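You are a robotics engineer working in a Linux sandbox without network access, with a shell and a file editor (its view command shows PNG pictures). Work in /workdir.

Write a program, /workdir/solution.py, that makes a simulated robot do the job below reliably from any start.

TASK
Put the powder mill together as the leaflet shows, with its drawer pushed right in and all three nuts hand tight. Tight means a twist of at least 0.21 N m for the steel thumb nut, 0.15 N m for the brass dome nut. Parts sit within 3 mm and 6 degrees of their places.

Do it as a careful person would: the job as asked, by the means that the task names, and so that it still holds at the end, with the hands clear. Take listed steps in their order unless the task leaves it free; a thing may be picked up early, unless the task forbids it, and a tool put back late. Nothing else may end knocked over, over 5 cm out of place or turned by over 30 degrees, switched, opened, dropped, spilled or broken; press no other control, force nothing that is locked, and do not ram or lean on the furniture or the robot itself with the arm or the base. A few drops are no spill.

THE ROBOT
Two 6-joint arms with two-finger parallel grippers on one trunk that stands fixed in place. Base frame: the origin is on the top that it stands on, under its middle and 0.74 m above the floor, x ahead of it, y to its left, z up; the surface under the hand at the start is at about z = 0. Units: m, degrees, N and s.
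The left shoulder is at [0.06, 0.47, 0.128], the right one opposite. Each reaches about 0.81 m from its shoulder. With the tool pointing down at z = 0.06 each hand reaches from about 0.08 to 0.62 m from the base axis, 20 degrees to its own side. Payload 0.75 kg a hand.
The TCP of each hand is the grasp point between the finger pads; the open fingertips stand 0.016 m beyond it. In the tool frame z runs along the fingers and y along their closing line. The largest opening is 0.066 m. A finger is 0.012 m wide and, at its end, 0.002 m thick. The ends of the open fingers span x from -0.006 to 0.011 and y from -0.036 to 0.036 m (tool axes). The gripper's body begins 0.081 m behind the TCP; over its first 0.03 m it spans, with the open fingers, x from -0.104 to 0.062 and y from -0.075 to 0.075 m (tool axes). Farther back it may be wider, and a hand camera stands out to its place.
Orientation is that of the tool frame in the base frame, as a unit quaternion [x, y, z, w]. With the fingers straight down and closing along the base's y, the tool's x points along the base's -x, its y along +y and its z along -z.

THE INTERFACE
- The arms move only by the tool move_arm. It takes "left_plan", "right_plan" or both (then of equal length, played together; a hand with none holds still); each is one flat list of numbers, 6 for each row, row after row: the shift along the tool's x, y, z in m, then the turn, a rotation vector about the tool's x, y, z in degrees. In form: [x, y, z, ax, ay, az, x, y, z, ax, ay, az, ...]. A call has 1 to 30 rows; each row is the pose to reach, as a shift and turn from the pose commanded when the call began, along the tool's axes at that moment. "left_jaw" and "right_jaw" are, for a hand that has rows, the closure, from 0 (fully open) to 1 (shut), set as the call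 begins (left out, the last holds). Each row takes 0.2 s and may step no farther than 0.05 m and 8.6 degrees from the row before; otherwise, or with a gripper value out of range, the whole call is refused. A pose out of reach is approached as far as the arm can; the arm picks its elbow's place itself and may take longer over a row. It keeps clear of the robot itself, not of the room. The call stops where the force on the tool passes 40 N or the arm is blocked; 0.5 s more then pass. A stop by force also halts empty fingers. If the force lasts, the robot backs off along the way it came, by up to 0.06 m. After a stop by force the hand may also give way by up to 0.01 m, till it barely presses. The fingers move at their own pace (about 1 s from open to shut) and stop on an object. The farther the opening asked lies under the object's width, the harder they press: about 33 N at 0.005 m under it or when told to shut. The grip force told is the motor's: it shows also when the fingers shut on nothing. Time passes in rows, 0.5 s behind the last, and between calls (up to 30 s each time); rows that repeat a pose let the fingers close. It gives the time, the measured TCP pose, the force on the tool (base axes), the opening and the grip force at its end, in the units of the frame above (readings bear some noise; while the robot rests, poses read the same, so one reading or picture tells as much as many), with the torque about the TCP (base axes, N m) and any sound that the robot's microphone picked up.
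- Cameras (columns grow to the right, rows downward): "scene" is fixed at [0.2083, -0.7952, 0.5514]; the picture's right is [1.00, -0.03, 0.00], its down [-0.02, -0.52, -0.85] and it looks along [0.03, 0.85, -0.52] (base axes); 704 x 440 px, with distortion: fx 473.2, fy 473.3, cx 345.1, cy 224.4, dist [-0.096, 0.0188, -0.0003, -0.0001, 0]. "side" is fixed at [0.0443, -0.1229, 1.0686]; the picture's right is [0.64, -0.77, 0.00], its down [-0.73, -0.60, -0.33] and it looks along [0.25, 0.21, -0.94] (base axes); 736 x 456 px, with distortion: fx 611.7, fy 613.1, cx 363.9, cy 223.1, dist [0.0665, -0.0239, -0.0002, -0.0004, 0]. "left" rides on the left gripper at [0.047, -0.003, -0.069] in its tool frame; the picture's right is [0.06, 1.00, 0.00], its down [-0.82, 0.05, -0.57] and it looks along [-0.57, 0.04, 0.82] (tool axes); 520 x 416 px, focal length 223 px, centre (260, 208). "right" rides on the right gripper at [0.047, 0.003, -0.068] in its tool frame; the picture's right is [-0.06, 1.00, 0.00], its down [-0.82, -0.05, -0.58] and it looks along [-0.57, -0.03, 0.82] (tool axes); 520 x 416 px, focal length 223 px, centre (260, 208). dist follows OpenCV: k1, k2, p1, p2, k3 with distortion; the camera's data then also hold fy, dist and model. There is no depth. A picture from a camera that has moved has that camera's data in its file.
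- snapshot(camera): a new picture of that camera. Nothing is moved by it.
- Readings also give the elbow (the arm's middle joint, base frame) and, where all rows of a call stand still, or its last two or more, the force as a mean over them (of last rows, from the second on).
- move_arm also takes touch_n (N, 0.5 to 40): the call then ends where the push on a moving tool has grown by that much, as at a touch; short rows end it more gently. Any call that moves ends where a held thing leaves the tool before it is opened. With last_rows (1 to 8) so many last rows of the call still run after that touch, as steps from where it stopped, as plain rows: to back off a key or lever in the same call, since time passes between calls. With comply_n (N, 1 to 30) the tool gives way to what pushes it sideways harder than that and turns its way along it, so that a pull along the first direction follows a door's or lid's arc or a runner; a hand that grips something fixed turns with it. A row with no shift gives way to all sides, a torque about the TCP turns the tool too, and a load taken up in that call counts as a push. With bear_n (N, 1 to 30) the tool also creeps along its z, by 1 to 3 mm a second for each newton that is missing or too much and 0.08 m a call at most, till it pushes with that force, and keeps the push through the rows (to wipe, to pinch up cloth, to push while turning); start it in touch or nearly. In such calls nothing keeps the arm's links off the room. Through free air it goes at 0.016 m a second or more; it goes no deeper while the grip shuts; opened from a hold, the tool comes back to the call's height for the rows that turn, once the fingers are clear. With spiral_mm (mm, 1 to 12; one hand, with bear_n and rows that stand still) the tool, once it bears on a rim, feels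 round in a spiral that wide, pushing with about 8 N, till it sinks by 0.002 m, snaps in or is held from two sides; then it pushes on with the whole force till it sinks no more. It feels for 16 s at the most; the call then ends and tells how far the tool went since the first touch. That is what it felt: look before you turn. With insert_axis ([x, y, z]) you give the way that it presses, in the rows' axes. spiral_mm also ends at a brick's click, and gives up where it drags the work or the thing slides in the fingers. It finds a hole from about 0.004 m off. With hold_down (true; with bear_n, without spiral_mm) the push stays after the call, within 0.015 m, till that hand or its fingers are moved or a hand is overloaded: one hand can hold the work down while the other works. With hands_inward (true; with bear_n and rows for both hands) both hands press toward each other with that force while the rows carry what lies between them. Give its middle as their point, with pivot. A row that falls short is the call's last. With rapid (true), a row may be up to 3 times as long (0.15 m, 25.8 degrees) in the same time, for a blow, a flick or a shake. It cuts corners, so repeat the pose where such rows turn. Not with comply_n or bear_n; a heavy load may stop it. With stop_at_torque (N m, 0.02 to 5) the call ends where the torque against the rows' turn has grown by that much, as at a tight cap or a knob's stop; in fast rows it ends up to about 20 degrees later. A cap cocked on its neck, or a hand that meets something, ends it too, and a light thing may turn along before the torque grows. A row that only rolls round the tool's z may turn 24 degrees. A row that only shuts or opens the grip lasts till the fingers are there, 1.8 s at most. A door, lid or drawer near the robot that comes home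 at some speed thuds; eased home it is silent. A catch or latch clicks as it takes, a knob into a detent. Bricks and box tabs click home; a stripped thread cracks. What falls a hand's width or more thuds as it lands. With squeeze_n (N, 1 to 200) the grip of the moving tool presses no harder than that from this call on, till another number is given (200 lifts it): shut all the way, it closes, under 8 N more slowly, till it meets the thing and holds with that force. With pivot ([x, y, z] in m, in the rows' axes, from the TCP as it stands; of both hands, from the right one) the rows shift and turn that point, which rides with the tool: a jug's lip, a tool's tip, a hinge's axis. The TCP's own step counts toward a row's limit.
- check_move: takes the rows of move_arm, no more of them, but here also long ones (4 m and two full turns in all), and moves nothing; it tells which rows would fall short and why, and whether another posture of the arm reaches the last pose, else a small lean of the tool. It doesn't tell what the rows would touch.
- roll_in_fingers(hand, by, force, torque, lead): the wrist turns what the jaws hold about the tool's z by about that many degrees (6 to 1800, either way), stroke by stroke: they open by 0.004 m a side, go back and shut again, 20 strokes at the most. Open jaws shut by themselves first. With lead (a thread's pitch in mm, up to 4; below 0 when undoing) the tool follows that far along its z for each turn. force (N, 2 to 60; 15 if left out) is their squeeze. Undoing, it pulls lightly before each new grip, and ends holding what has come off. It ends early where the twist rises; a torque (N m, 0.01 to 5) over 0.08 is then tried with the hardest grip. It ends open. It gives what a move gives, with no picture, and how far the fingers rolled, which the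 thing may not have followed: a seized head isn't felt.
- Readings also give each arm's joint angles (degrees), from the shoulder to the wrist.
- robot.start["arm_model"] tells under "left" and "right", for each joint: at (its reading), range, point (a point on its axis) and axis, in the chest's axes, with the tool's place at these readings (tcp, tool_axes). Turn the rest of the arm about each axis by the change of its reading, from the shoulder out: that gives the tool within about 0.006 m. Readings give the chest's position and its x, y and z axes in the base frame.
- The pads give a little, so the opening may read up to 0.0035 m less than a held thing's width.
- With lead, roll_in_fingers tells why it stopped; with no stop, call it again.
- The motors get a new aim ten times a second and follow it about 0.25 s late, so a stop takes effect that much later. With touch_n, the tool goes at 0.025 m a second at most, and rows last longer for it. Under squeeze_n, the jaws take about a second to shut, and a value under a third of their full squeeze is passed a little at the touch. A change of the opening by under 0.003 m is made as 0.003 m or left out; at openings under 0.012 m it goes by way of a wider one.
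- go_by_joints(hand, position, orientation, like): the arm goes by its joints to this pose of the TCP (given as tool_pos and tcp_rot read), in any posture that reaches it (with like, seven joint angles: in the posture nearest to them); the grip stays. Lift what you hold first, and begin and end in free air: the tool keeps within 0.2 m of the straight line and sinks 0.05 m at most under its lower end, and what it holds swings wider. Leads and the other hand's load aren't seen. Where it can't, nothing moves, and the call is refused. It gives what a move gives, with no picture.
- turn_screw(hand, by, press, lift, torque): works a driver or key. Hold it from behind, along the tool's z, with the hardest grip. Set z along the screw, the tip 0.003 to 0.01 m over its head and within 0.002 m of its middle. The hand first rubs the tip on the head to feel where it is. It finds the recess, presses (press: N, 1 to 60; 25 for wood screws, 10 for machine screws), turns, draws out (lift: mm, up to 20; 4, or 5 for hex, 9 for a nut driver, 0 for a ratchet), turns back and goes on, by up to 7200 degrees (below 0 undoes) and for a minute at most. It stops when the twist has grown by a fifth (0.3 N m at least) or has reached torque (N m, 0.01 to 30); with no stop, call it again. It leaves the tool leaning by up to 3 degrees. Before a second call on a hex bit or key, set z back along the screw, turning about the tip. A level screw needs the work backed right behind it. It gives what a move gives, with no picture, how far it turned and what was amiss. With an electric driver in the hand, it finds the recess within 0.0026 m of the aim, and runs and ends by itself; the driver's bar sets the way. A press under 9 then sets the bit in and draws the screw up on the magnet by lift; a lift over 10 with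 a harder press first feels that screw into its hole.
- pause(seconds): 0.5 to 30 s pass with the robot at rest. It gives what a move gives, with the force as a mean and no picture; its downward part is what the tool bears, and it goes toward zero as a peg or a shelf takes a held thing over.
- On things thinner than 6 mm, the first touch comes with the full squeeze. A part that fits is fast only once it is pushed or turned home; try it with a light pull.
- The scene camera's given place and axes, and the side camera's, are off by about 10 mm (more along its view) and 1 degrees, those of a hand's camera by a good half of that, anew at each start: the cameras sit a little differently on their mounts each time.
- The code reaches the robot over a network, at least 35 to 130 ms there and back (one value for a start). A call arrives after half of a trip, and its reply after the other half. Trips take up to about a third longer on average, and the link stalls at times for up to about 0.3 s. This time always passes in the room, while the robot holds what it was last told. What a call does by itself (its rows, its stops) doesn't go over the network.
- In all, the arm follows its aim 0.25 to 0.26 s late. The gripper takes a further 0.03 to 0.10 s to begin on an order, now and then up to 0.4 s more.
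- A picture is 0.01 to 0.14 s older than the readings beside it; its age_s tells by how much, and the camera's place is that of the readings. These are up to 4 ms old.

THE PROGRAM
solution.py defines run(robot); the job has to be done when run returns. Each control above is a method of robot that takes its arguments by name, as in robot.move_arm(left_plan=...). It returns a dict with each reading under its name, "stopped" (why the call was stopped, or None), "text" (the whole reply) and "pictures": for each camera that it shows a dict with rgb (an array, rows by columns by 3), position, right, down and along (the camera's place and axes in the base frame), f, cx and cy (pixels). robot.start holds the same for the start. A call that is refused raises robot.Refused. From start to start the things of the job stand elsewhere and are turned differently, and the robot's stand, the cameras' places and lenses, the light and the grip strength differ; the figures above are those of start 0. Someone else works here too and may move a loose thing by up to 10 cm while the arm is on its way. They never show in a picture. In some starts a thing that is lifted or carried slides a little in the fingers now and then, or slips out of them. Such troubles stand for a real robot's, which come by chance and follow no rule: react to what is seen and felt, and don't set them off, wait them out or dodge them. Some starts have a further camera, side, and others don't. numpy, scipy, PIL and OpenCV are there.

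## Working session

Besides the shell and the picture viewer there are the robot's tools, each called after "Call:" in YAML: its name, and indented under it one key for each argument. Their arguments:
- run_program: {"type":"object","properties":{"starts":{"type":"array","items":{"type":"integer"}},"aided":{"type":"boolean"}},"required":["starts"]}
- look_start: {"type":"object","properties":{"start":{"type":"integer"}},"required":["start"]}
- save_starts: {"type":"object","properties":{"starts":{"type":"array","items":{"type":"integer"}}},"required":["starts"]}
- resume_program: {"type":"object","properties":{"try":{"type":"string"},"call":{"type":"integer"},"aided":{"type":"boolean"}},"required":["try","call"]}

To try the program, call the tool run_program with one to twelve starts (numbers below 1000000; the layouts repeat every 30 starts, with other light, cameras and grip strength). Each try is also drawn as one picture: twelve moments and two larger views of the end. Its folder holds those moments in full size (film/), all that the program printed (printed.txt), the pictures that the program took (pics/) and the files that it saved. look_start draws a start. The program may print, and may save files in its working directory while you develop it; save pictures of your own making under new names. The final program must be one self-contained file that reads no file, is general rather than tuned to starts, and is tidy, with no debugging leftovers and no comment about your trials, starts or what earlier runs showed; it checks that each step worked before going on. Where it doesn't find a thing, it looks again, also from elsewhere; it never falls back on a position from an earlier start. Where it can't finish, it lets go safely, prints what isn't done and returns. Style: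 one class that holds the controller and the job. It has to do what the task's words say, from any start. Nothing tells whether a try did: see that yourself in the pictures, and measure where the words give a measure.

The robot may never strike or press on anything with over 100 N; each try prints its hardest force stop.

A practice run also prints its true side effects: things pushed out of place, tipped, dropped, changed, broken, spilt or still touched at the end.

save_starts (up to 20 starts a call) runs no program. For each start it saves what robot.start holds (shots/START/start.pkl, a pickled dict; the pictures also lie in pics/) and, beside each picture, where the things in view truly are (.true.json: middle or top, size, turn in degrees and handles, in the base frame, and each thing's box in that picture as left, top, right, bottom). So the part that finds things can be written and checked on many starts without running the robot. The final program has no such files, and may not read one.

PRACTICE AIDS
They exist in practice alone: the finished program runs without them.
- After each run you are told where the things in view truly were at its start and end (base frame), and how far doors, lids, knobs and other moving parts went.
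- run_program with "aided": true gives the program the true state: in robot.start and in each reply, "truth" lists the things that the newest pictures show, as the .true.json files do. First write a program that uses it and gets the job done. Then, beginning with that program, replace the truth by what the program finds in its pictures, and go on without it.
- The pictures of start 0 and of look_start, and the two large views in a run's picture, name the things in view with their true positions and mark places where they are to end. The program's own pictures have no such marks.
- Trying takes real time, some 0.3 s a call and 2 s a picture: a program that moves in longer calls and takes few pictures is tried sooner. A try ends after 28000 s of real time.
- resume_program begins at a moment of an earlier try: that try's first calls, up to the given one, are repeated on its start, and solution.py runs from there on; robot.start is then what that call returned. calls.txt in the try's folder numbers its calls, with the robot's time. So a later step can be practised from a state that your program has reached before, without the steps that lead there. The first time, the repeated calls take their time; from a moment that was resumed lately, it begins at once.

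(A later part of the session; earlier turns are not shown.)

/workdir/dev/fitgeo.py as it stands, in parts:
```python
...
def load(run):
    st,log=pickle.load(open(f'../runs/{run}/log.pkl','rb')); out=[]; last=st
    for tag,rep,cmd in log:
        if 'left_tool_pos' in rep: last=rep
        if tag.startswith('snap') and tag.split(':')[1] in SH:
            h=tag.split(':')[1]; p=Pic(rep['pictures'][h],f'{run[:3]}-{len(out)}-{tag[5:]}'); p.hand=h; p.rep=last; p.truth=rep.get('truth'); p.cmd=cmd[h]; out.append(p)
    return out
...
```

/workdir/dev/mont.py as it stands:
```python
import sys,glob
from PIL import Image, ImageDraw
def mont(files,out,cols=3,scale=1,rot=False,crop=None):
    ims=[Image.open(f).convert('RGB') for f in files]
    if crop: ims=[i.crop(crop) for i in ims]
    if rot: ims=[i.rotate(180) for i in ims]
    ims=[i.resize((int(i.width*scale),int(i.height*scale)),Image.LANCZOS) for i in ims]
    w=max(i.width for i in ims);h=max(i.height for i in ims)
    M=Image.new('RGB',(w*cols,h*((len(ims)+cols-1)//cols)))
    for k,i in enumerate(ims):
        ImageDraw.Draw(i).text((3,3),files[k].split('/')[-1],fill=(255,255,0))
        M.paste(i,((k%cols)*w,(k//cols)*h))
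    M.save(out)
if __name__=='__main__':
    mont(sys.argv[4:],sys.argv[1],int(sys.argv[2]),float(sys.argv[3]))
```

View /workdir/start0/pics/000_side.png

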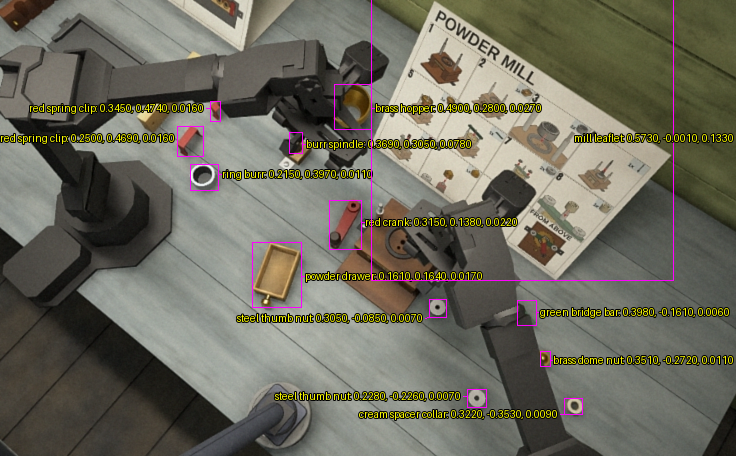

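View /workdir/tmp/a.png

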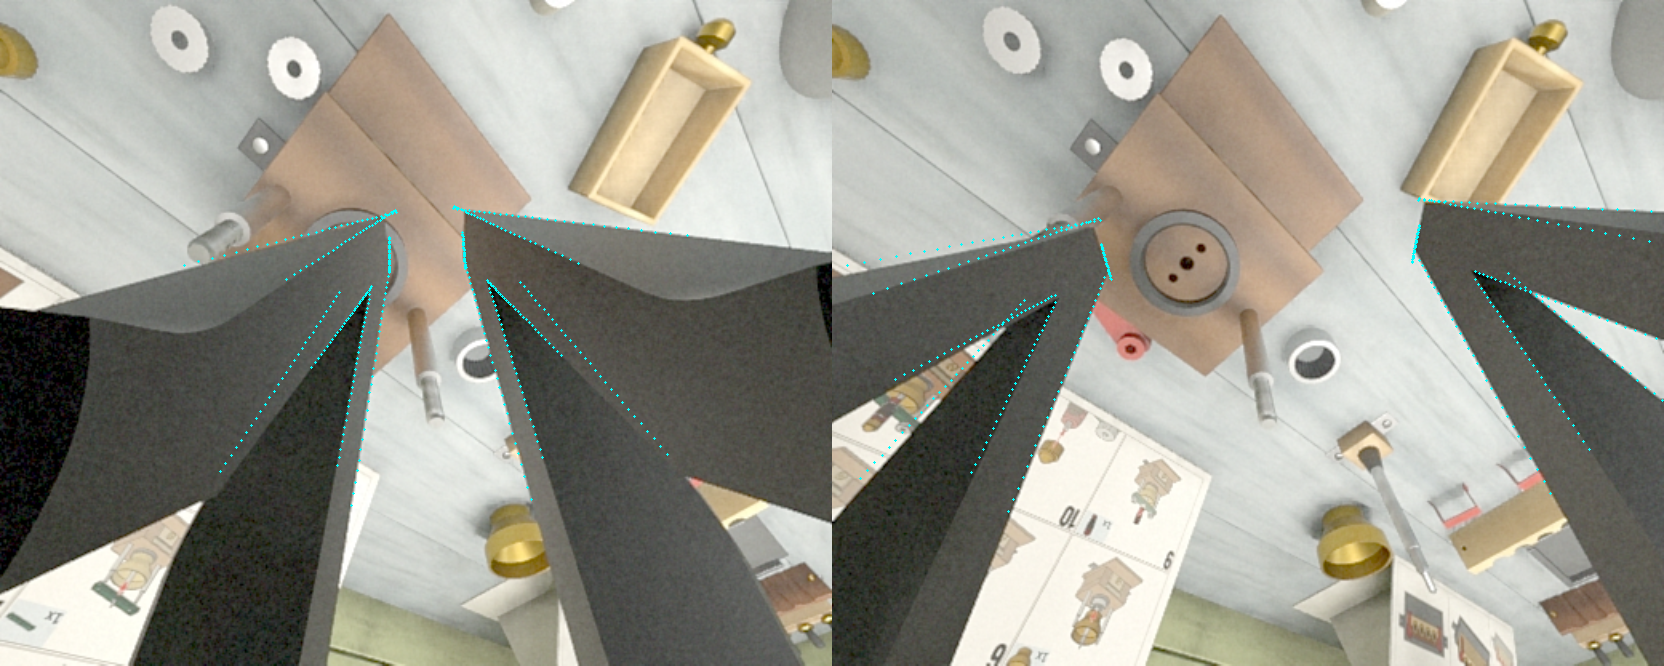

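```bash
cd /workdir; python dev/mont.py tmp/b.png 4 0.75 shots/{0,3,7,11,15,19,23,28}/pics/000_right.png; cat dev/fing.py dev/fitgeo.py dev/kerr.py
```

```text
from fitgeo import *
np.set_printoptions(linewidth=200,suppress=True,precision=2)
pics=load('007_start2'); h='right'
def tool(rep,h): return T(Rot.from_quat(rep[h+'_tcp_rot']).as_matrix(),rep[h+'_tool_pos'])
X0=inv(tool(pics[0].rep,h))@pics[0].nom
X=X0@twist(np.array([-1.25,6.01,18.71,-.26,.02,.09])*np.r_[[.001]*3,[.01745]*3])
print(untwist(X)*np.r_[[1000]*3,[57.3]*3])
# lines: (x,y) at z=z0 and z=z1 ; y is beyond half opening
lines=dict(far=[(-5,.5,14),(-26,2,-30)],nearout=[(6,2,14),(22,9,-25)],nearin=[(6,.5,14),(22,2,-25)],notchn=[(3,1,-3),(16,2,-30)],notchf=[(-1,3,-3),(-18,9,-30)],notchfi=[(-1,1,-3),(-18,2,-30)],tip=[(-4,.5,16),(5,.5,16)])
# rough start from clicked points (1.5x picture)
click=dict(far=[[(258,882,.0661,-1),(105,1248,.0661,-1),(548,858,.0661,1),(778,1248,.0661,1)],[(1105,251,.0329,-1),(1020,624,.0329,-1),(1253,238,.0329,1),(1405,624,.0329,1)]],
 nearout=[[(246,838,.0661,-1),(0,880,.0661,-1),(555,814,.0661,1),(780,821,.0661,1)],[(1100,200,.0329,-1),(780,272,.0329,-1),(1258,195,.0329,1),(1560,218,.0329,1)]],
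 nearin=[[(246,838,.0661,-1),(0,903,.0661,-1),(555,816,.0661,1),(780,846,.0661,1)],[(1098,208,.0329,-1),(870,310,.0329,-1),(1258,199,.0329,1),(1500,265,.0329,1)]],
 notchn=[[(210,905,.0661,-1),(0,1012,.0661,-1),(600,879,.0661,1),(780,942,.0661,1)],[(1078,277,.0329,-1),(900,442,.0329,-1),(1287,260,.0329,1),(1480,385,.0329,1)]],
 notchf=[[(160,930,.0661,-1),(0,1105,.0661,-1),(655,897,.0661,1),(780,1003,.0661,1)],[(1003,342,.0329,-1),(890,505,.0329,-1),(1370,316,.0329,1),(1520,472,.0329,1)]],
 notchfi=[[(210,905,.0661,-1),(35,1248,.0661,-1),(600,879,.0661,1),(780,1150,.0661,1)],[(1078,277,.0329,-1),(982,624,.0329,-1),(1287,260,.0329,1),(1438,624,.0329,1)]],
 tip=[[(246,838,.0661,-1),(258,882,.0661,-1),(555,814,.0661,1),(548,858,.0661,1)],[(1100,207,.0329,-1),(1105,251,.0329,-1),(1256,195,.0329,1),(1253,238,.0329,1)]])
p0=pics[0]
def pts(L,w,s,n=2):
    P=seg(np.array(L[0],float),np.array(L[1],float),n)[0] if n>2 else np.array(L,float)
    return np.c_[P[:,0],s*(P[:,1]+w*500),P[:,2]]/1000
def mk(name,v):
    a,b=lines[name]
    return [(a[0],v[0],v[1]),(b[0],v[2],v[3])] if name=='tip' else [(v[0],v[1],a[2]),(v[2],v[3],b[2])]
out={}
for name in lines:
    a,b=lines[name]; v0=np.array([a[1],a[2],b[1],b[2]] if name=='tip' else [a[0],a[1],b[0],b[1]],float)
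    def res(v):
        o=[]
        for u,vv,w,s in sum(click[name],[]):
            q=(np.array([u,vv-624]) if w>.05 else np.array([u-780,vv]))/1.5-.5
            A,B=p0.proj(app(inv(X),pts(mk(name,v),w,s))); t=(B-A)/np.linalg.norm(B-A); o.append((q-A)@[-t[1],t[0]])
        return np.r_[o,(v-v0)*.02]
    v=least_squares(res,v0).x
    for reach in(4,3,2,2):
        D=[]
        for p in pics[1:]:
            w=p.rep[h+'_gripper_width']
            for s in(1,-1):
                uv=p.proj(app(inv(X),pts(mk(name,v),w,s,30))); t=uv[-1]-uv[0]; t/=np.linalg.norm(t); n=np.tile([-t[1],t[0]],(30,1))
                off,wt=match(p,uv,n,reach,floor=2); wt*=(uv[:,0]>3)&(uv[:,0]<516)&(uv[:,1]<412); D.append((w,s,uv+off[:,None]*n,n,wt))
        o=least_squares(lambda v:np.concatenate([((p0.proj(app(inv(X),pts(mk(name,v),w,s,30)))-u)*n).sum(1)*np.sqrt(wt) for w,s,u,n,wt in D]+[(v-v0)*.02]),v,loss='cauchy',f_scale=.5); v=o.x
    out[name]=mk(name,v); print(name,np.array(out[name]).ravel(),np.median(np.abs(o.fun[o.fun!=0])))
ims=[]
for p in (pics[1],pics[4]):
    im=cv2.resize((255*(p.rgb/255.)**.5).astype(np.uint8),None,fx=1.6,fy=1.6)
    for L in out.values():
        for s in(1,-1):
            for u in p.proj(app(inv(X),pts(L,p.rep[h+'_gripper_width'],s,30))): cv2.circle(im,tuple(((u+.5)*1.6).astype(int)),1,(0,255,255),-1)
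    ims.append(im)
tile(ims,2,'../tmp/a.png')
from geo import *
from kin import *
import pickle, sys
r=np.radians
def load(run):
    st,log=pickle.load(open(f'../runs/{run}/log.pkl','rb')); out=[]; last=st
    for tag,rep,cmd in log:
        if 'left_tool_pos' in rep: last=rep
        if tag.startswith('snap') and tag.split(':')[1] in SH:
            h=tag.split(':')[1]; p=Pic(rep['pictures'][h],f'{run[:3]}-{len(out)}-{tag[5:]}'); p.hand=h; p.rep=last; p.truth=rep.get('truth'); p.cmd=cmd[h]; out.append(p)
    return out
def fingermask(pics):
    m=np.max([p.rgb.max(2) for p in pics],0); lo=np.percentile([p.rgb.max(2) for p in pics],75,axis=0)
    k=cv2.morphologyEx((lo<62).astype(np.uint8),cv2.MORPH_OPEN,np.ones((5,5)))
    n,lab,st,_=cv2.connectedComponentsWithStats(k); M=np.zeros_like(k)
    for side in(slice(0,260),slice(260,520)):
        kk=np.zeros_like(k); kk[:,side]=np.isin(lab,np.flatnonzero(st[:,4]>3000)[1:])[:,side]
        cv2.fillConvexPoly(M,cv2.convexHull(cv2.findNonZero(kk)),1)
    return cv2.dilate(M,np.ones((9,9)))>0
def grad(pic):
    if not hasattr(pic,'J'):
        im=cv2.GaussianBlur(np.sqrt(pic.img),(0,0),1.0); gx=cv2.Sobel(im,-1,1,0)/8; gy=cv2.Sobel(im,-1,0,1)/8
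        J=np.dstack([(gx*gx-gy*gy).sum(2),(2*gx*gy).sum(2)]); m=(gx*gx+gy*gy).sum(2)
        pic.J=J/(m+40)[...,None]; pic.J[pic.mask]=0
    return pic.J
def search(pic,cam,scene,span=5,st=0.4,rolls=(-3,-1.5,0,1.5,3),zs=(-.008,0,.008)):
    J=grad(pic); Q=[];N=[]
    mask=pic.mask; pic.mask=mask&False
    for k,(sh,M) in enumerate(scene):
        i,uv,n,_=visible(pic,cam,scene,k,step=0.005); P=outline(sh,app(inv(M),cam[:3,3]),None,0.005)[0][i]
        Q.append(app(inv(cam)@M,P));N.append(n)
    pic.mask=mask
    Q=np.vstack(Q);N=np.vstack(N); w=np.c_[N[:,0]**2-N[:,1]**2,2*N[:,0]*N[:,1]]
    g=np.arange(-span,span+.01,st); best=(-1e9,None)
    for dz in zs:
      for c in rolls:
        V=r(np.array([(a,b,c) for a in g for b in g])); Rs=Rot.from_rotvec(V).as_matrix()
        uv=pic.proj(np.einsum('kji,nj->kni',Rs,Q-[0,0,dz])).astype(np.float32)
        sc=(cv2.remap(J,uv[...,0],uv[...,1],cv2.INTER_LINEAR)*w).sum((1,2))
        if sc.max()>best[0]: best=(sc.max(),np.r_[0,0,dz,V[sc.argmax()]])
    return cam@twist(best[1]),best[0]/len(Q)
def refine(pic,cam,scene,reaches=(5,4,3,2,2)):
    cam0=cam
    for reach in reaches:
        W,U,N,C=[],[],[],[]
        for k,(sh,M) in enumerate(scene):
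            i,uv,n,_=visible(pic,cam,scene,k); P=outline(sh,app(inv(M),cam[:3,3]))[0][i]
            off,w=match(pic,uv,n,reach); W.append(app(M,P));U.append(uv+off[:,None]*n);N.append(n);C.append(w)
        W,U,N,C=np.vstack(W),np.vstack(U),np.vstack(N),np.concatenate(C)
        f=lambda v:np.r_[((pic.proj(app(inv(cam@twist(v)),W))-U)*N).sum(1)*np.sqrt(C),untwist(inv(cam0)@cam@twist(v))/np.r_[[.005]*3,[.03]*3]]
        o=least_squares(f,np.zeros(6),loss='cauchy',f_scale=reach/4,x_scale=0.01); cam=cam@twist(o.x)
    e=np.abs(o.fun[:-6])[C>0]
    return cam,np.median(e),len(e)
PL=dict(mill=('mill',.324,-.1015,4),n1=('nut',.287,-.193,0),n2=('nut',.323,-.239,0),collar=('collar',.15,-.13,0),bar=('bar',.207,-.223,-48),ring=('ring',.322,.042,0),
  drawer=('drawer',.134+.0085*np.cos(r(29)),-.027+.0085*np.sin(r(29)),29),dome=('dome',.4,-.298,0),hopper=('hopper',.44,.283,0),crank=('crank',.415,-.107,-105),spindle=('spindle',.346,.176,4))
def mkscene(S,PL,pic):
    moved=pic.name.startswith('006') and int(pic.name.split('-')[1])>=2
    return [(S[v[0]],flat(v[1],v[2],r(v[3]))) if not(k=='n2' and moved) else (S['nut'],flat(.282,-.307)) for k,v in PL.items()]
if __name__=='__main__':
    pics=[p for p in load('005_start2')+load('006_start2') if 'leaf' not in p.name]
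    for h in SH:
        m=fingermask([p for p in pics if p.hand==h])
        for p in pics:
            if p.hand==h: p.mask=m
    S=shapes(G)
    for p in pics:
        sc=mkscene(S,PL,p); cam=p.nom
        cam,s=search(p,cam,sc,span=7,st=.5,rolls=(-5,-3,-1,1,3,5),zs=(-.012,0,.012)); cam,e,n=refine(p,cam,sc,(8,6,5,4,3,2))
        cam2,s2=search(p,cam,sc,span=1,rolls=(0,),zs=(0,))
        p.pose=cam; d=untwist(inv(p.nom)@cam); del p.J
        print(p.name,round(s,2),round(s2,2),round(e,2),n,np.round(d[:3]*1000,1),np.round(np.degrees(d[3:]),1),flush=True)
    pickle.dump(pics,open('../tmp/pics.pkl','wb'))
from fitgeo import *
pics=pickle.load(open('../tmp/pics2.pkl','rb'))
np.set_printoptions(linewidth=200,suppress=True,precision=2)
def tool(p):
    h=p.hand; return T(Rot.from_quat(p.rep[h+'_tcp_rot']).as_matrix(),p.rep[h+'_tool_pos'])
def grav(h,q):
    p,R,pts,ax=fk(h,q,True)
    ms=[(1,(pts[1]+pts[2])/2,0.8),(2,(pts[2]+pts[3])/2,0.7),(5,pts[3]+R[:,2]*0.08+R[:,0]*-0.01,0.9)]
    return np.array([sum(np.cross(c-pts[j],[0,0,-9.81*m])@ax[j] for k,c,m in ms if k>=j) for j in range(6)])
for h in SH:
    P=[p for p in pics if p.hand==h and p.e<0.45 and not any(t in p.name for t in('nut','hopper','-9-right:pow','-5-right:green'))]
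    X0=inv(tool(P[0]))@P[0].nom
    for p in P:
        Tt=p.nom@inv(X0); p.q=ik(h,Tt[:3,3],Tt[:3,:3]); p.tau=grav(h,p.q); p.qc=ik(h,*p.cmd)
    def model(p,x,mode):
        dq=x[:6].copy()
        if mode>=1: dq+=x[12:18]*p.tau
        if mode>=2: dq+=x[18:24]*np.tanh((p.qc-p.q)/0.1)
        a,R=fk(h,p.q+dq); return twist(x[24:30]*np.r_[[.001]*3,[.01745]*3]*(mode>=3))@T(R,a)@X0@twist(x[6:12]*np.r_[[.001]*3,[.01745]*3])
    for mode in(0,1,2,3):
        def res(x): return np.concatenate([untwist(inv(model(p,x,mode))@p.pose)*np.r_[[1000]*3,[57.3*3]*3] for p in P]+[x*np.r_[[.1]*6,[.1]*3,[.6]*3,[.2]*12,[.1]*6]])
        o=least_squares(res,np.zeros(30),loss='soft_l1')
        R_=o.fun[:6*len(P)].reshape(-1,6)/[1,1,1,3,3,3]
        print(h,mode,len(P),'rms',np.sqrt((R_**2).mean(0)),'\n  off',o.x[:6],'cam',o.x[6:12],'\n  comp',o.x[12:18],'back',o.x[18:24],'base',o.x[24:])
        if mode==1:
            for p,e in zip(P,R_): print('   ',p.name[:14],e,np.round(p.q),p.qc-p.q)
```

View /workdir/tmp/b.png

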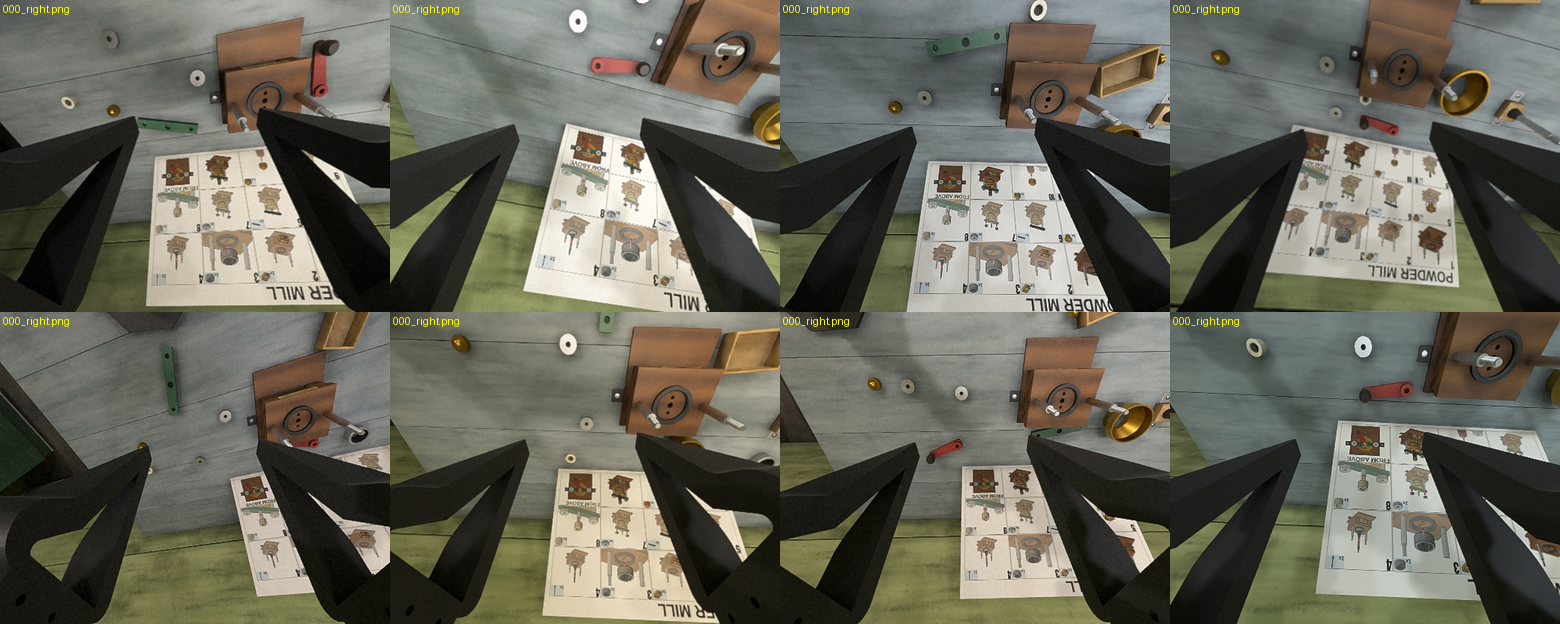

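```bash
cd /workdir/dev; cat > /tmp/c.py <<'E'
import pickle,numpy as np
from scipy.spatial.transform import Rotation as Rot
np.set_printoptions(linewidth=200,suppress=True,precision=3)
for st in range(30):
    d=pickle.load(open(f'/workdir/shots/{st}/start.pkl','rb'))
    o=''
    for h in('left','right'):
        c=d['pictures'][h]; Rm=Rot.from_quat(d[h+'_tcp_rot']).as_matrix()
        o+=f" {c['rgb'].shape[:2]} f={c['f']:.0f} {c['cx']:.0f},{c['cy']:.0f} {c.get('dist')} {np.round(Rm.T@(c['position']-d[h+'_tool_pos'])*1000)} {np.round(Rm.T@c['along'],2)}"
    print(st,o,d['chest position'],d['left_gripper_width'])
print(d.keys(), c.keys())
print(d['arm_model']['left'])
E
python /tmp/c.py
```

```text
0  (416, 520) f=223 260,208 None [ 48.  -2. -69.] [-0.57  0.03  0.82] (416, 520) f=223 260,208 None [ 46.   2. -68.] [-0.57 -0.04  0.82] [-0.0001, -0.0001, 0.128] 0.0661
1  (416, 520) f=223 260,208 None [ 48.  -2. -68.] [-0.57  0.04  0.82] (416, 520) f=223 260,208 None [ 46.   2. -68.] [-0.57 -0.03  0.82] [0.0002, 0.0001, 0.1278] 0.0659
2  (416, 520) f=223 260,208 None [ 48.  -2. -69.] [-0.57  0.03  0.82] (416, 520) f=223 260,208 None [ 46.   2. -68.] [-0.57 -0.04  0.82] [-0.0001, -0.0, 0.1279] 0.0661
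3  (416, 520) f=223 260,208 None [ 48.  -2. -68.] [-0.57  0.03  0.82] (416, 520) f=223 260,208 None [ 46.   2. -68.] [-0.57 -0.04  0.82] [0.0001, -0.0, 0.128] 0.066
4  (416, 520) f=223 260,208 None [ 48.  -2. -68.] [-0.57  0.03  0.82] (416, 520) f=223 260,208 None [ 46.   2. -67.] [-0.58 -0.04  0.82] [-0.0002, -0.0001, 0.1279] 0.066
5  (416, 520) f=223 260,208 None [ 48.  -2. -69.] [-0.57  0.03  0.82] (416, 520) f=223 260,208 None [ 46.   2. -68.] [-0.57 -0.03  0.82] [-0.0001, -0.0, 0.1281] 0.066
6  (416, 520) f=223 260,208 None [ 48.  -2. -68.] [-0.57  0.04  0.82] (416, 520) f=223 260,208 None [ 46.   2. -68.] [-0.57 -0.03  0.82] [0.0, -0.0001, 0.1281] 0.066
7  (416, 520) f=223 260,208 None [ 48.  -2. -68.] [-0.57  0.03  0.82] (416, 520) f=223 260,208 None [ 46.   2. -68.] [-0.57 -0.03  0.82] [0.0001, -0.0001, 0.128] 0.066
8  (416, 520) f=223 260,208 None [ 48.  -2. -69.] [-0.57  0.03  0.82] (416, 520) f=223 260,208 None [ 46.   2. -68.] [-0.57 -0.03  0.82] [-0.0, -0.0001, 0.1281] 0.0659
9  (416, 520) f=223 260,208 None [ 48.  -2. -68.] [-0.57  0.03  0.82] (416, 520) f=223 260,208 None [ 46.   2. -67.] [-0.57 -0.04  0.82] [-0.0, 0.0001, 0.128] 0.0661
10  (416, 520) f=223 260,208 None [ 48.  -2. -68.] [-0.57  0.03  0.82] (416, 520) f=223 260,208 None [ 46.   2. -68.] [-0.57 -0.03  0.82] [0.0001, -0.0, 0.128] 0.066
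11  (416, 520) f=223 260,208 None [ 48.  -2. -68.] [-0.57  0.03  0.82] (416, 520) f=223 260,208 None [ 46.   2. -68.] [-0.57 -0.03  0.82] [-0.0002, -0.0, 0.1278] 0.066
12  (416, 520) f=223 260,208 None [ 48.  -3. -68.] [-0.57  0.04  0.82] (416, 520) f=223 260,208 None [ 46.   2. -68.] [-0.57 -0.03  0.82] [-0.0, -0.0001, 0.1281] 0.0659
13  (416, 520) f=223 260,208 None [ 48.  -2. -69.] [-0.57  0.03  0.82] (416, 520) f=223 260,208 None [ 46.   2. -68.] [-0.57 -0.04  0.82] [0.0002, -0.0001, 0.128] 0.0661
14  (416, 520) f=223 260,208 None [ 48.  -2. -68.] [-0.58  0.03  0.82] (416, 520) f=223 260,208 None [ 46.   2. -68.] [-0.57 -0.03  0.82] [-0.0001, 0.0, 0.1279] 0.066
15  (416, 520) f=223 260,208 None [ 48.  -2. -69.] [-0.57  0.04  0.82] (416, 520) f=223 260,208 None [ 46.   2. -68.] [-0.57 -0.03  0.82] [0.0001, 0.0002, 0.1281] 0.0659
16  (416, 520) f=223 260,208 None [ 48.  -3. -69.] [-0.57  0.04  0.82] (416, 520) f=223 260,208 None [ 46.   2. -68.] [-0.57 -0.03  0.82] [0.0, -0.0001, 0.1278] 0.0659
17  (416, 520) f=223 260,208 None [ 48.  -2. -69.] [-0.58  0.03  0.82] (416, 520) f=223 260,208 None [ 46.   2. -68.] [-0.57 -0.03  0.82] [0.0, -0.0001, 0.1278] 0.0659
18  (416, 520) f=223 260,208 None [ 48.  -2. -68.] [-0.58  0.03  0.82] (416, 520) f=223 260,208 None [ 46.   2. -68.] [-0.57 -0.04  0.82] [-0.0002, 0.0001, 0.1282] 0.066
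19  (416, 520) f=223 260,208 None [ 48.  -2. -68.] [-0.57  0.04  0.82] (416, 520) f=223 260,208 None [ 46.   2. -68.] [-0.57 -0.03  0.82] [-0.0001, -0.0001, 0.1279] 0.0661
20  (416, 520) f=223 260,208 None [ 48.  -2. -69.] [-0.57  0.04  0.82] (416, 520) f=223 260,208 None [ 46.   2. -68.] [-0.57 -0.03  0.82] [0.0, -0.0001, 0.128] 0.066
21  (416, 520) f=223 260,208 None [ 48.  -2. -68.] [-0.58  0.03  0.82] (416, 520) f=223 260,208 None [ 43.   2. -63.] [-0.57 -0.04  0.82] [-0.0001, 0.0001, 0.1281] 0.0659
22  (416, 520) f=223 260,208 None [ 48.  -2. -68.] [-0.58  0.03  0.82] (416, 520) f=223 260,208 None [ 46.   2. -67.] [-0.57 -0.04  0.82] [0.0002, -0.0, 0.1281] 0.0659
23  (416, 520) f=223 260,208 None [ 48.  -2. -68.] [-0.57  0.04  0.82] (416, 520) f=223 260,208 None [ 46.   2. -68.] [-0.57 -0.03  0.82] [0.0001, -0.0001, 0.1282] 0.0661
24  (416, 520) f=223 260,208 None [ 48.  -2. -68.] [-0.57  0.04  0.82] (416, 520) f=223 260,208 None [ 46.   2. -68.] [-0.57 -0.03  0.82] [-0.0001, 0.0, 0.128] 0.066
25  (416, 520) f=223 260,208 None [ 48.  -2. -68.] [-0.58  0.04  0.82] (416, 520) f=223 260,208 None [ 46.   2. -67.] [-0.57 -0.03  0.82] [0.0, -0.0002, 0.128] 0.066
26  (416, 520) f=223 260,208 None [ 48.  -2. -68.] [-0.57  0.03  0.82] (416, 520) f=223 260,208 None [ 46.   2. -68.] [-0.57 -0.03  0.82] [-0.0001, -0.0, 0.128] 0.066
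27  (416, 520) f=223 260,208 None [ 48.  -2. -69.] [-0.57  0.04  0.82] (416, 520) f=223 260,208 None [ 46.   2. -68.] [-0.58 -0.03  0.82] [0.0, -0.0001, 0.1279] 0.0659
28  (416, 520) f=223 260,208 None [ 47.  -2. -68.] [-0.57  0.03  0.82] (416, 520) f=223 260,208 None [ 46.   2. -68.] [-0.57 -0.04  0.82] [-0.0, 0.0002, 0.1278] 0.0659
29  (416, 520) f=223 260,208 None [ 48.  -2. -68.] [-0.57  0.03  0.82] (416, 520) f=223 260,208 None [ 46.   2. -68.] [-0.57 -0.03  0.82] [0.0, -0.0001, 0.128] 0.0659
dict_keys(['stopped', 'text', 't', 'left_tool_pos', 'left_tcp_rot', 'left_force', 'left_moment', 'left_gripper_width', 'left_gripper_force', 'left_joint angles', 'left_elbow', 'right_tool_pos', 'right_tcp_rot', 'right_force', 'right_moment', 'right_gripper_width', 'right_gripper_force', 'right_joint angles', 'right_elbow', 'chest position', 'chest axes', 'pictures', 'arm_model']) dict_keys(['position', 'right', 'down', 'along', 'f', 'cx', 'cy', 'age_s', 'rgb'])
{'at': [0.16, -19.26, 0.0, 90.87, -0.1, 108.77, 0.15], 'range': [[-175.0, 175.0], [-104.0, 70.0], [0.0, 0.0], [2.0, 178.0], [-175.0, 175.0], [-105.0, 126.0], [-175.0, 175.0]], 'point': [[0.06, 0.47, -0.048], [0.06, 0.47, 0.0], [0.06, 0.47, 0.0], [0.0173, 0.4701, 0.3029], [0.207, 0.4696, 0.366], [0.3019, 0.4693, 0.3975], [0.3012, 0.4695, 0.2928]], 'axis': [[0.0, 0.0, -1.0], [0.0028, 1.0, 0.0], [0.0, 0.0, 0.0], [0.0028, 1.0, 0.0], [-0.9489, 0.0027, -0.3154], [0.0023, 1.0, 0.0017], [0.0067, -0.0017, 1.0]], 'slides': [False, False, False, False, False, False, False], 'tcp': [0.3007, 0.4697, 0.1978], 'tool_axes': [[-1.0, -0.0012, 0.0059], [-0.0012, 1.0, 0.0018], [-0.0059, 0.0017, -1.0]]}
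```

```bash
cd /workdir; cat runs/007_start2/printed.txt | cut -c1-170; python - <<'E'
import pickle
st,log=pickle.load(open('runs/007_start2/log.pkl','rb'))
r=log[3][1]
print({k:v for k,v in r.items() if k not in('text','pictures','truth')})
p=log[-1][1]['pictures']['right']; print({k:v for k,v in p.items() if k!='rgb'}); print(log[-1][1].keys())
E
```

```text
go cmd [ 0. -0.  0. -0. -0.  0.] q [ 0.13 -0.36  0.47 -0.55  0.31  0.48] tau [-0.25  1.13  4.69  0.05  3.36  0.07] t 2.3
pause cmd [ 0. -0.  0. -0. -0.  0.] q [ 0.25 -0.36  0.49 -0.61  0.19  0.51] tau [-0.37  1.24  4.24 -0.04  2.86  0.05] t 5.9
0.2 cmd [0.2 0.2 0.2 0.2 0.2 0.2] q [ 0.31  0.01  0.3  -0.44  0.32  0.57] tau [ 0.06  1.35  4.25 -0.1   2.38 -0.03] t 6.6
0.4 cmd [0.4 0.4 0.4 0.4 0.4 0.4] q [ 0.55  0.09  0.36 -0.08  0.38  0.83] tau [-0.42  0.22  2.09 -0.33  1.21 -0.06] t 7.4
0.8 cmd [0.8 0.8 0.8 0.8 0.8 0.8] q [ 1.16  0.37  0.5  -0.15  0.52  1.28] tau [-0.39 -1.97 -1.99 -0.27 -0.63 -0.01] t 8.2
1.2 cmd [1.2 1.2 1.2 1.2 1.2 1.2] q [1.16 1.04 0.64 0.69 1.22 1.31] tau [ 0.19 -1.14 -0.65 -0.04 -0.17 -0.07] t 9.0
2.0 cmd [2. 2. 2. 2. 2. 2.] q [1.96 1.68 1.76 1.47 1.67 2.07] tau [-0.38 -1.21 -1.1  -0.31 -0.46 -0.01] t 9.9
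3.0 cmd [3. 3. 3. 3. 3. 3.] q [3.07 2.7  2.46 2.09 2.82 3.08] tau [-0.32 -2.1  -2.01 -0.25 -0.63 -0.03] t 10.6
2.6 cmd [2.6 2.6 2.6 2.6 2.6 2.6] q [2.87 2.78 2.47 2.19 2.92 3.04] tau [ 0.41 -0.48  0.34  0.08  0.85  0.02] t 11.4
2.2 cmd [2.2 2.2 2.2 2.2 2.2 2.2] q [2.66 2.78 2.39 1.71 2.47 2.8 ] tau [0.29 0.71 1.13 0.22 0.77 0.01] t 12.2
1.8 cmd [1.8 1.8 1.8 1.8 1.8 1.8] q [2.23 2.84 2.08 1.37 2.23 2.52] tau [0.06 2.22 2.86 0.11 1.23 0.04] t 13.0
1.4 cmd [1.4 1.4 1.4 1.4 1.4 1.4] q [1.73 2.79 1.42 1.16 1.99 2.08] tau [0.43 2.88 3.28 0.31 1.22 0.02] t 14.0
1.0 cmd [1. 1. 1. 1. 1. 1.] q [1.29 2.58 1.33 0.73 0.94 1.37] tau [ 0.32  1.96 -0.28  0.27 -1.15  0.01] t 15.0
0.5 cmd [0.5 0.5 0.5 0.5 0.5 0.5] q [0.86 2.36 0.65 0.09 0.99 0.83] tau [0.1  2.95 2.08 0.12 0.25 0.04] t 15.8
0 cmd [ 0. -0.  0. -0. -0. -0.] q [ 0.26  1.87  0.17 -0.24  0.43  0.38] tau [0.35 2.78 1.88 0.28 0.22 0.02] t 16.5
-1 cmd [-1. -1. -1. -1. -1. -1.] q [-0.63  0.85 -0.9  -1.24 -0.35 -0.55] tau [0.53 3.05 2.41 0.37 0.56 0.02] t 17.3
-0.5 cmd [-0.5 -0.5 -0.5 -0.5 -0.5 -0.5] q [-0.5   0.93 -1.07 -1.34 -0.21 -0.43] tau [-0.42 -0.33 -2.75 -0.33 -1.9  -0.07] t 18.1
0 cmd [ 0. -0.  0. -0. -0. -0.] q [ 0.05  0.97 -0.6  -0.71 -0.    0.05] tau [-0.29 -0.71 -3.38 -0.22 -2.54 -0.05] t 18.9
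0.5 cmd [0.5 0.5 0.5 0.5 0.5 0.5] q [ 0.61  0.88 -0.15 -0.27  0.46  0.57] tau [-0.47 -1.5  -3.09 -0.35 -1.92 -0.01] t 19.7
1 cmd [1. 1. 1. 1. 1. 1.] q [1.07 0.9  0.53 0.25 0.92 1.1 ] tau [-0.58 -2.11 -2.73 -0.39 -1.1  -0.02] t 20.5
1.2 cmd [1.2 1.2 1.2 1.2 1.2 1.2] q [1.22 0.89 0.77 0.63 1.14 1.11] tau [-0.32 -1.6  -0.77 -0.3  -0.01 -0.03] t 21.3
1.4 cmd [1.4 1.4 1.4 1.4 1.4 1.4] q [1.5  1.07 0.82 0.66 1.42 1.24] tau [ 0.23 -1.81 -1.53  0.05 -0.48 -0.01] t 22.1
1.6 cmd [1.6 1.6 1.6 1.6 1.6 1.6] q [1.83 1.31 1.07 0.71 1.44 1.57] tau [-0.59 -2.11 -2.21 -0.37 -0.71 -0.03] t 22.9
pause cmd [1.6 1.6 1.6 1.6 1.6 1.6] q [1.85 1.3  1.1  0.71 1.41 1.58] tau [-0.26 -1.81 -2.31 -0.16 -0.96  0.01] t 28.4
hold cmd [1.6 1.6 1.6 1.6 1.6 1.6] q [1.85 1.3  1.1  0.71 1.41 1.58] tau [-0.48 -1.93 -1.98 -0.35 -0.63 -0.04] t 30.2
1 0.0 21.2 31.8
0.75 0.016 0.1 32.9
0.5 0.0329 0.1 33.9
0.25 0.049 0.1 35.0
0 0.0661 0.0 36.2
{'stopped': None, 't': 7.4, 'left_tool_pos': [0.3966, 0.4705, 0.281], 'left_tcp_rot': [0.0, 1.0, 0.0, -0.006], 'left_force': [-2.3, -0.2, -1.8], 'left_moment': [-0.04, -0.34, 0.0], 'left_gripper_width': 0.0661, 'left_gripper_force': 0.0, 'left_joint angles': [-0.1, -3.1, 0.0, 83.5, 0.0, 100.4, -0.2], 'left_elbow': [0.1031, 0.4702, 0.431], 'right_tool_pos': [0.2955, -0.1198, 0.2175], 'right_tcp_rot': [-0.464, 0.886, -0.004, -0.006], 'right_force': [-3.6, -7.4, -3.2], 'right_moment': [0.28, -0.31, 0.06], 'right_gripper_width': 0.0661, 'right_gripper_force': 0.1, 'right_joint angles': [56.1, 13.0, 0.0, 75.1, 0.0, 92.8, 0.7], 'right_elbow': [0.13, -0.3661, 0.4071], "right joints allow a turn about the tool's z of": [170.0, -170.0], 'chest position': [-0.0001, -0.0, 0.1279], 'chest axes': [[1.0, 0.0, 0.0], [0.0, 1.0, 0.0], [0.0, 0.0, 1.0]]}
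{'position': array([ 0.2574, -0.1499,  0.2757]), 'right': array([-0.7892,  0.6141,  0.0091]), 'down': array([0.531 , 0.6749, 0.5124]), 'along': array([ 0.3085,  0.4093, -0.8587]), 'f': 222.9, 'cx': 260.0, 'cy': 208.0, 'age_s': 0.046}
dict_keys(['stopped', 'text', 'taken', 'pictures'])
```

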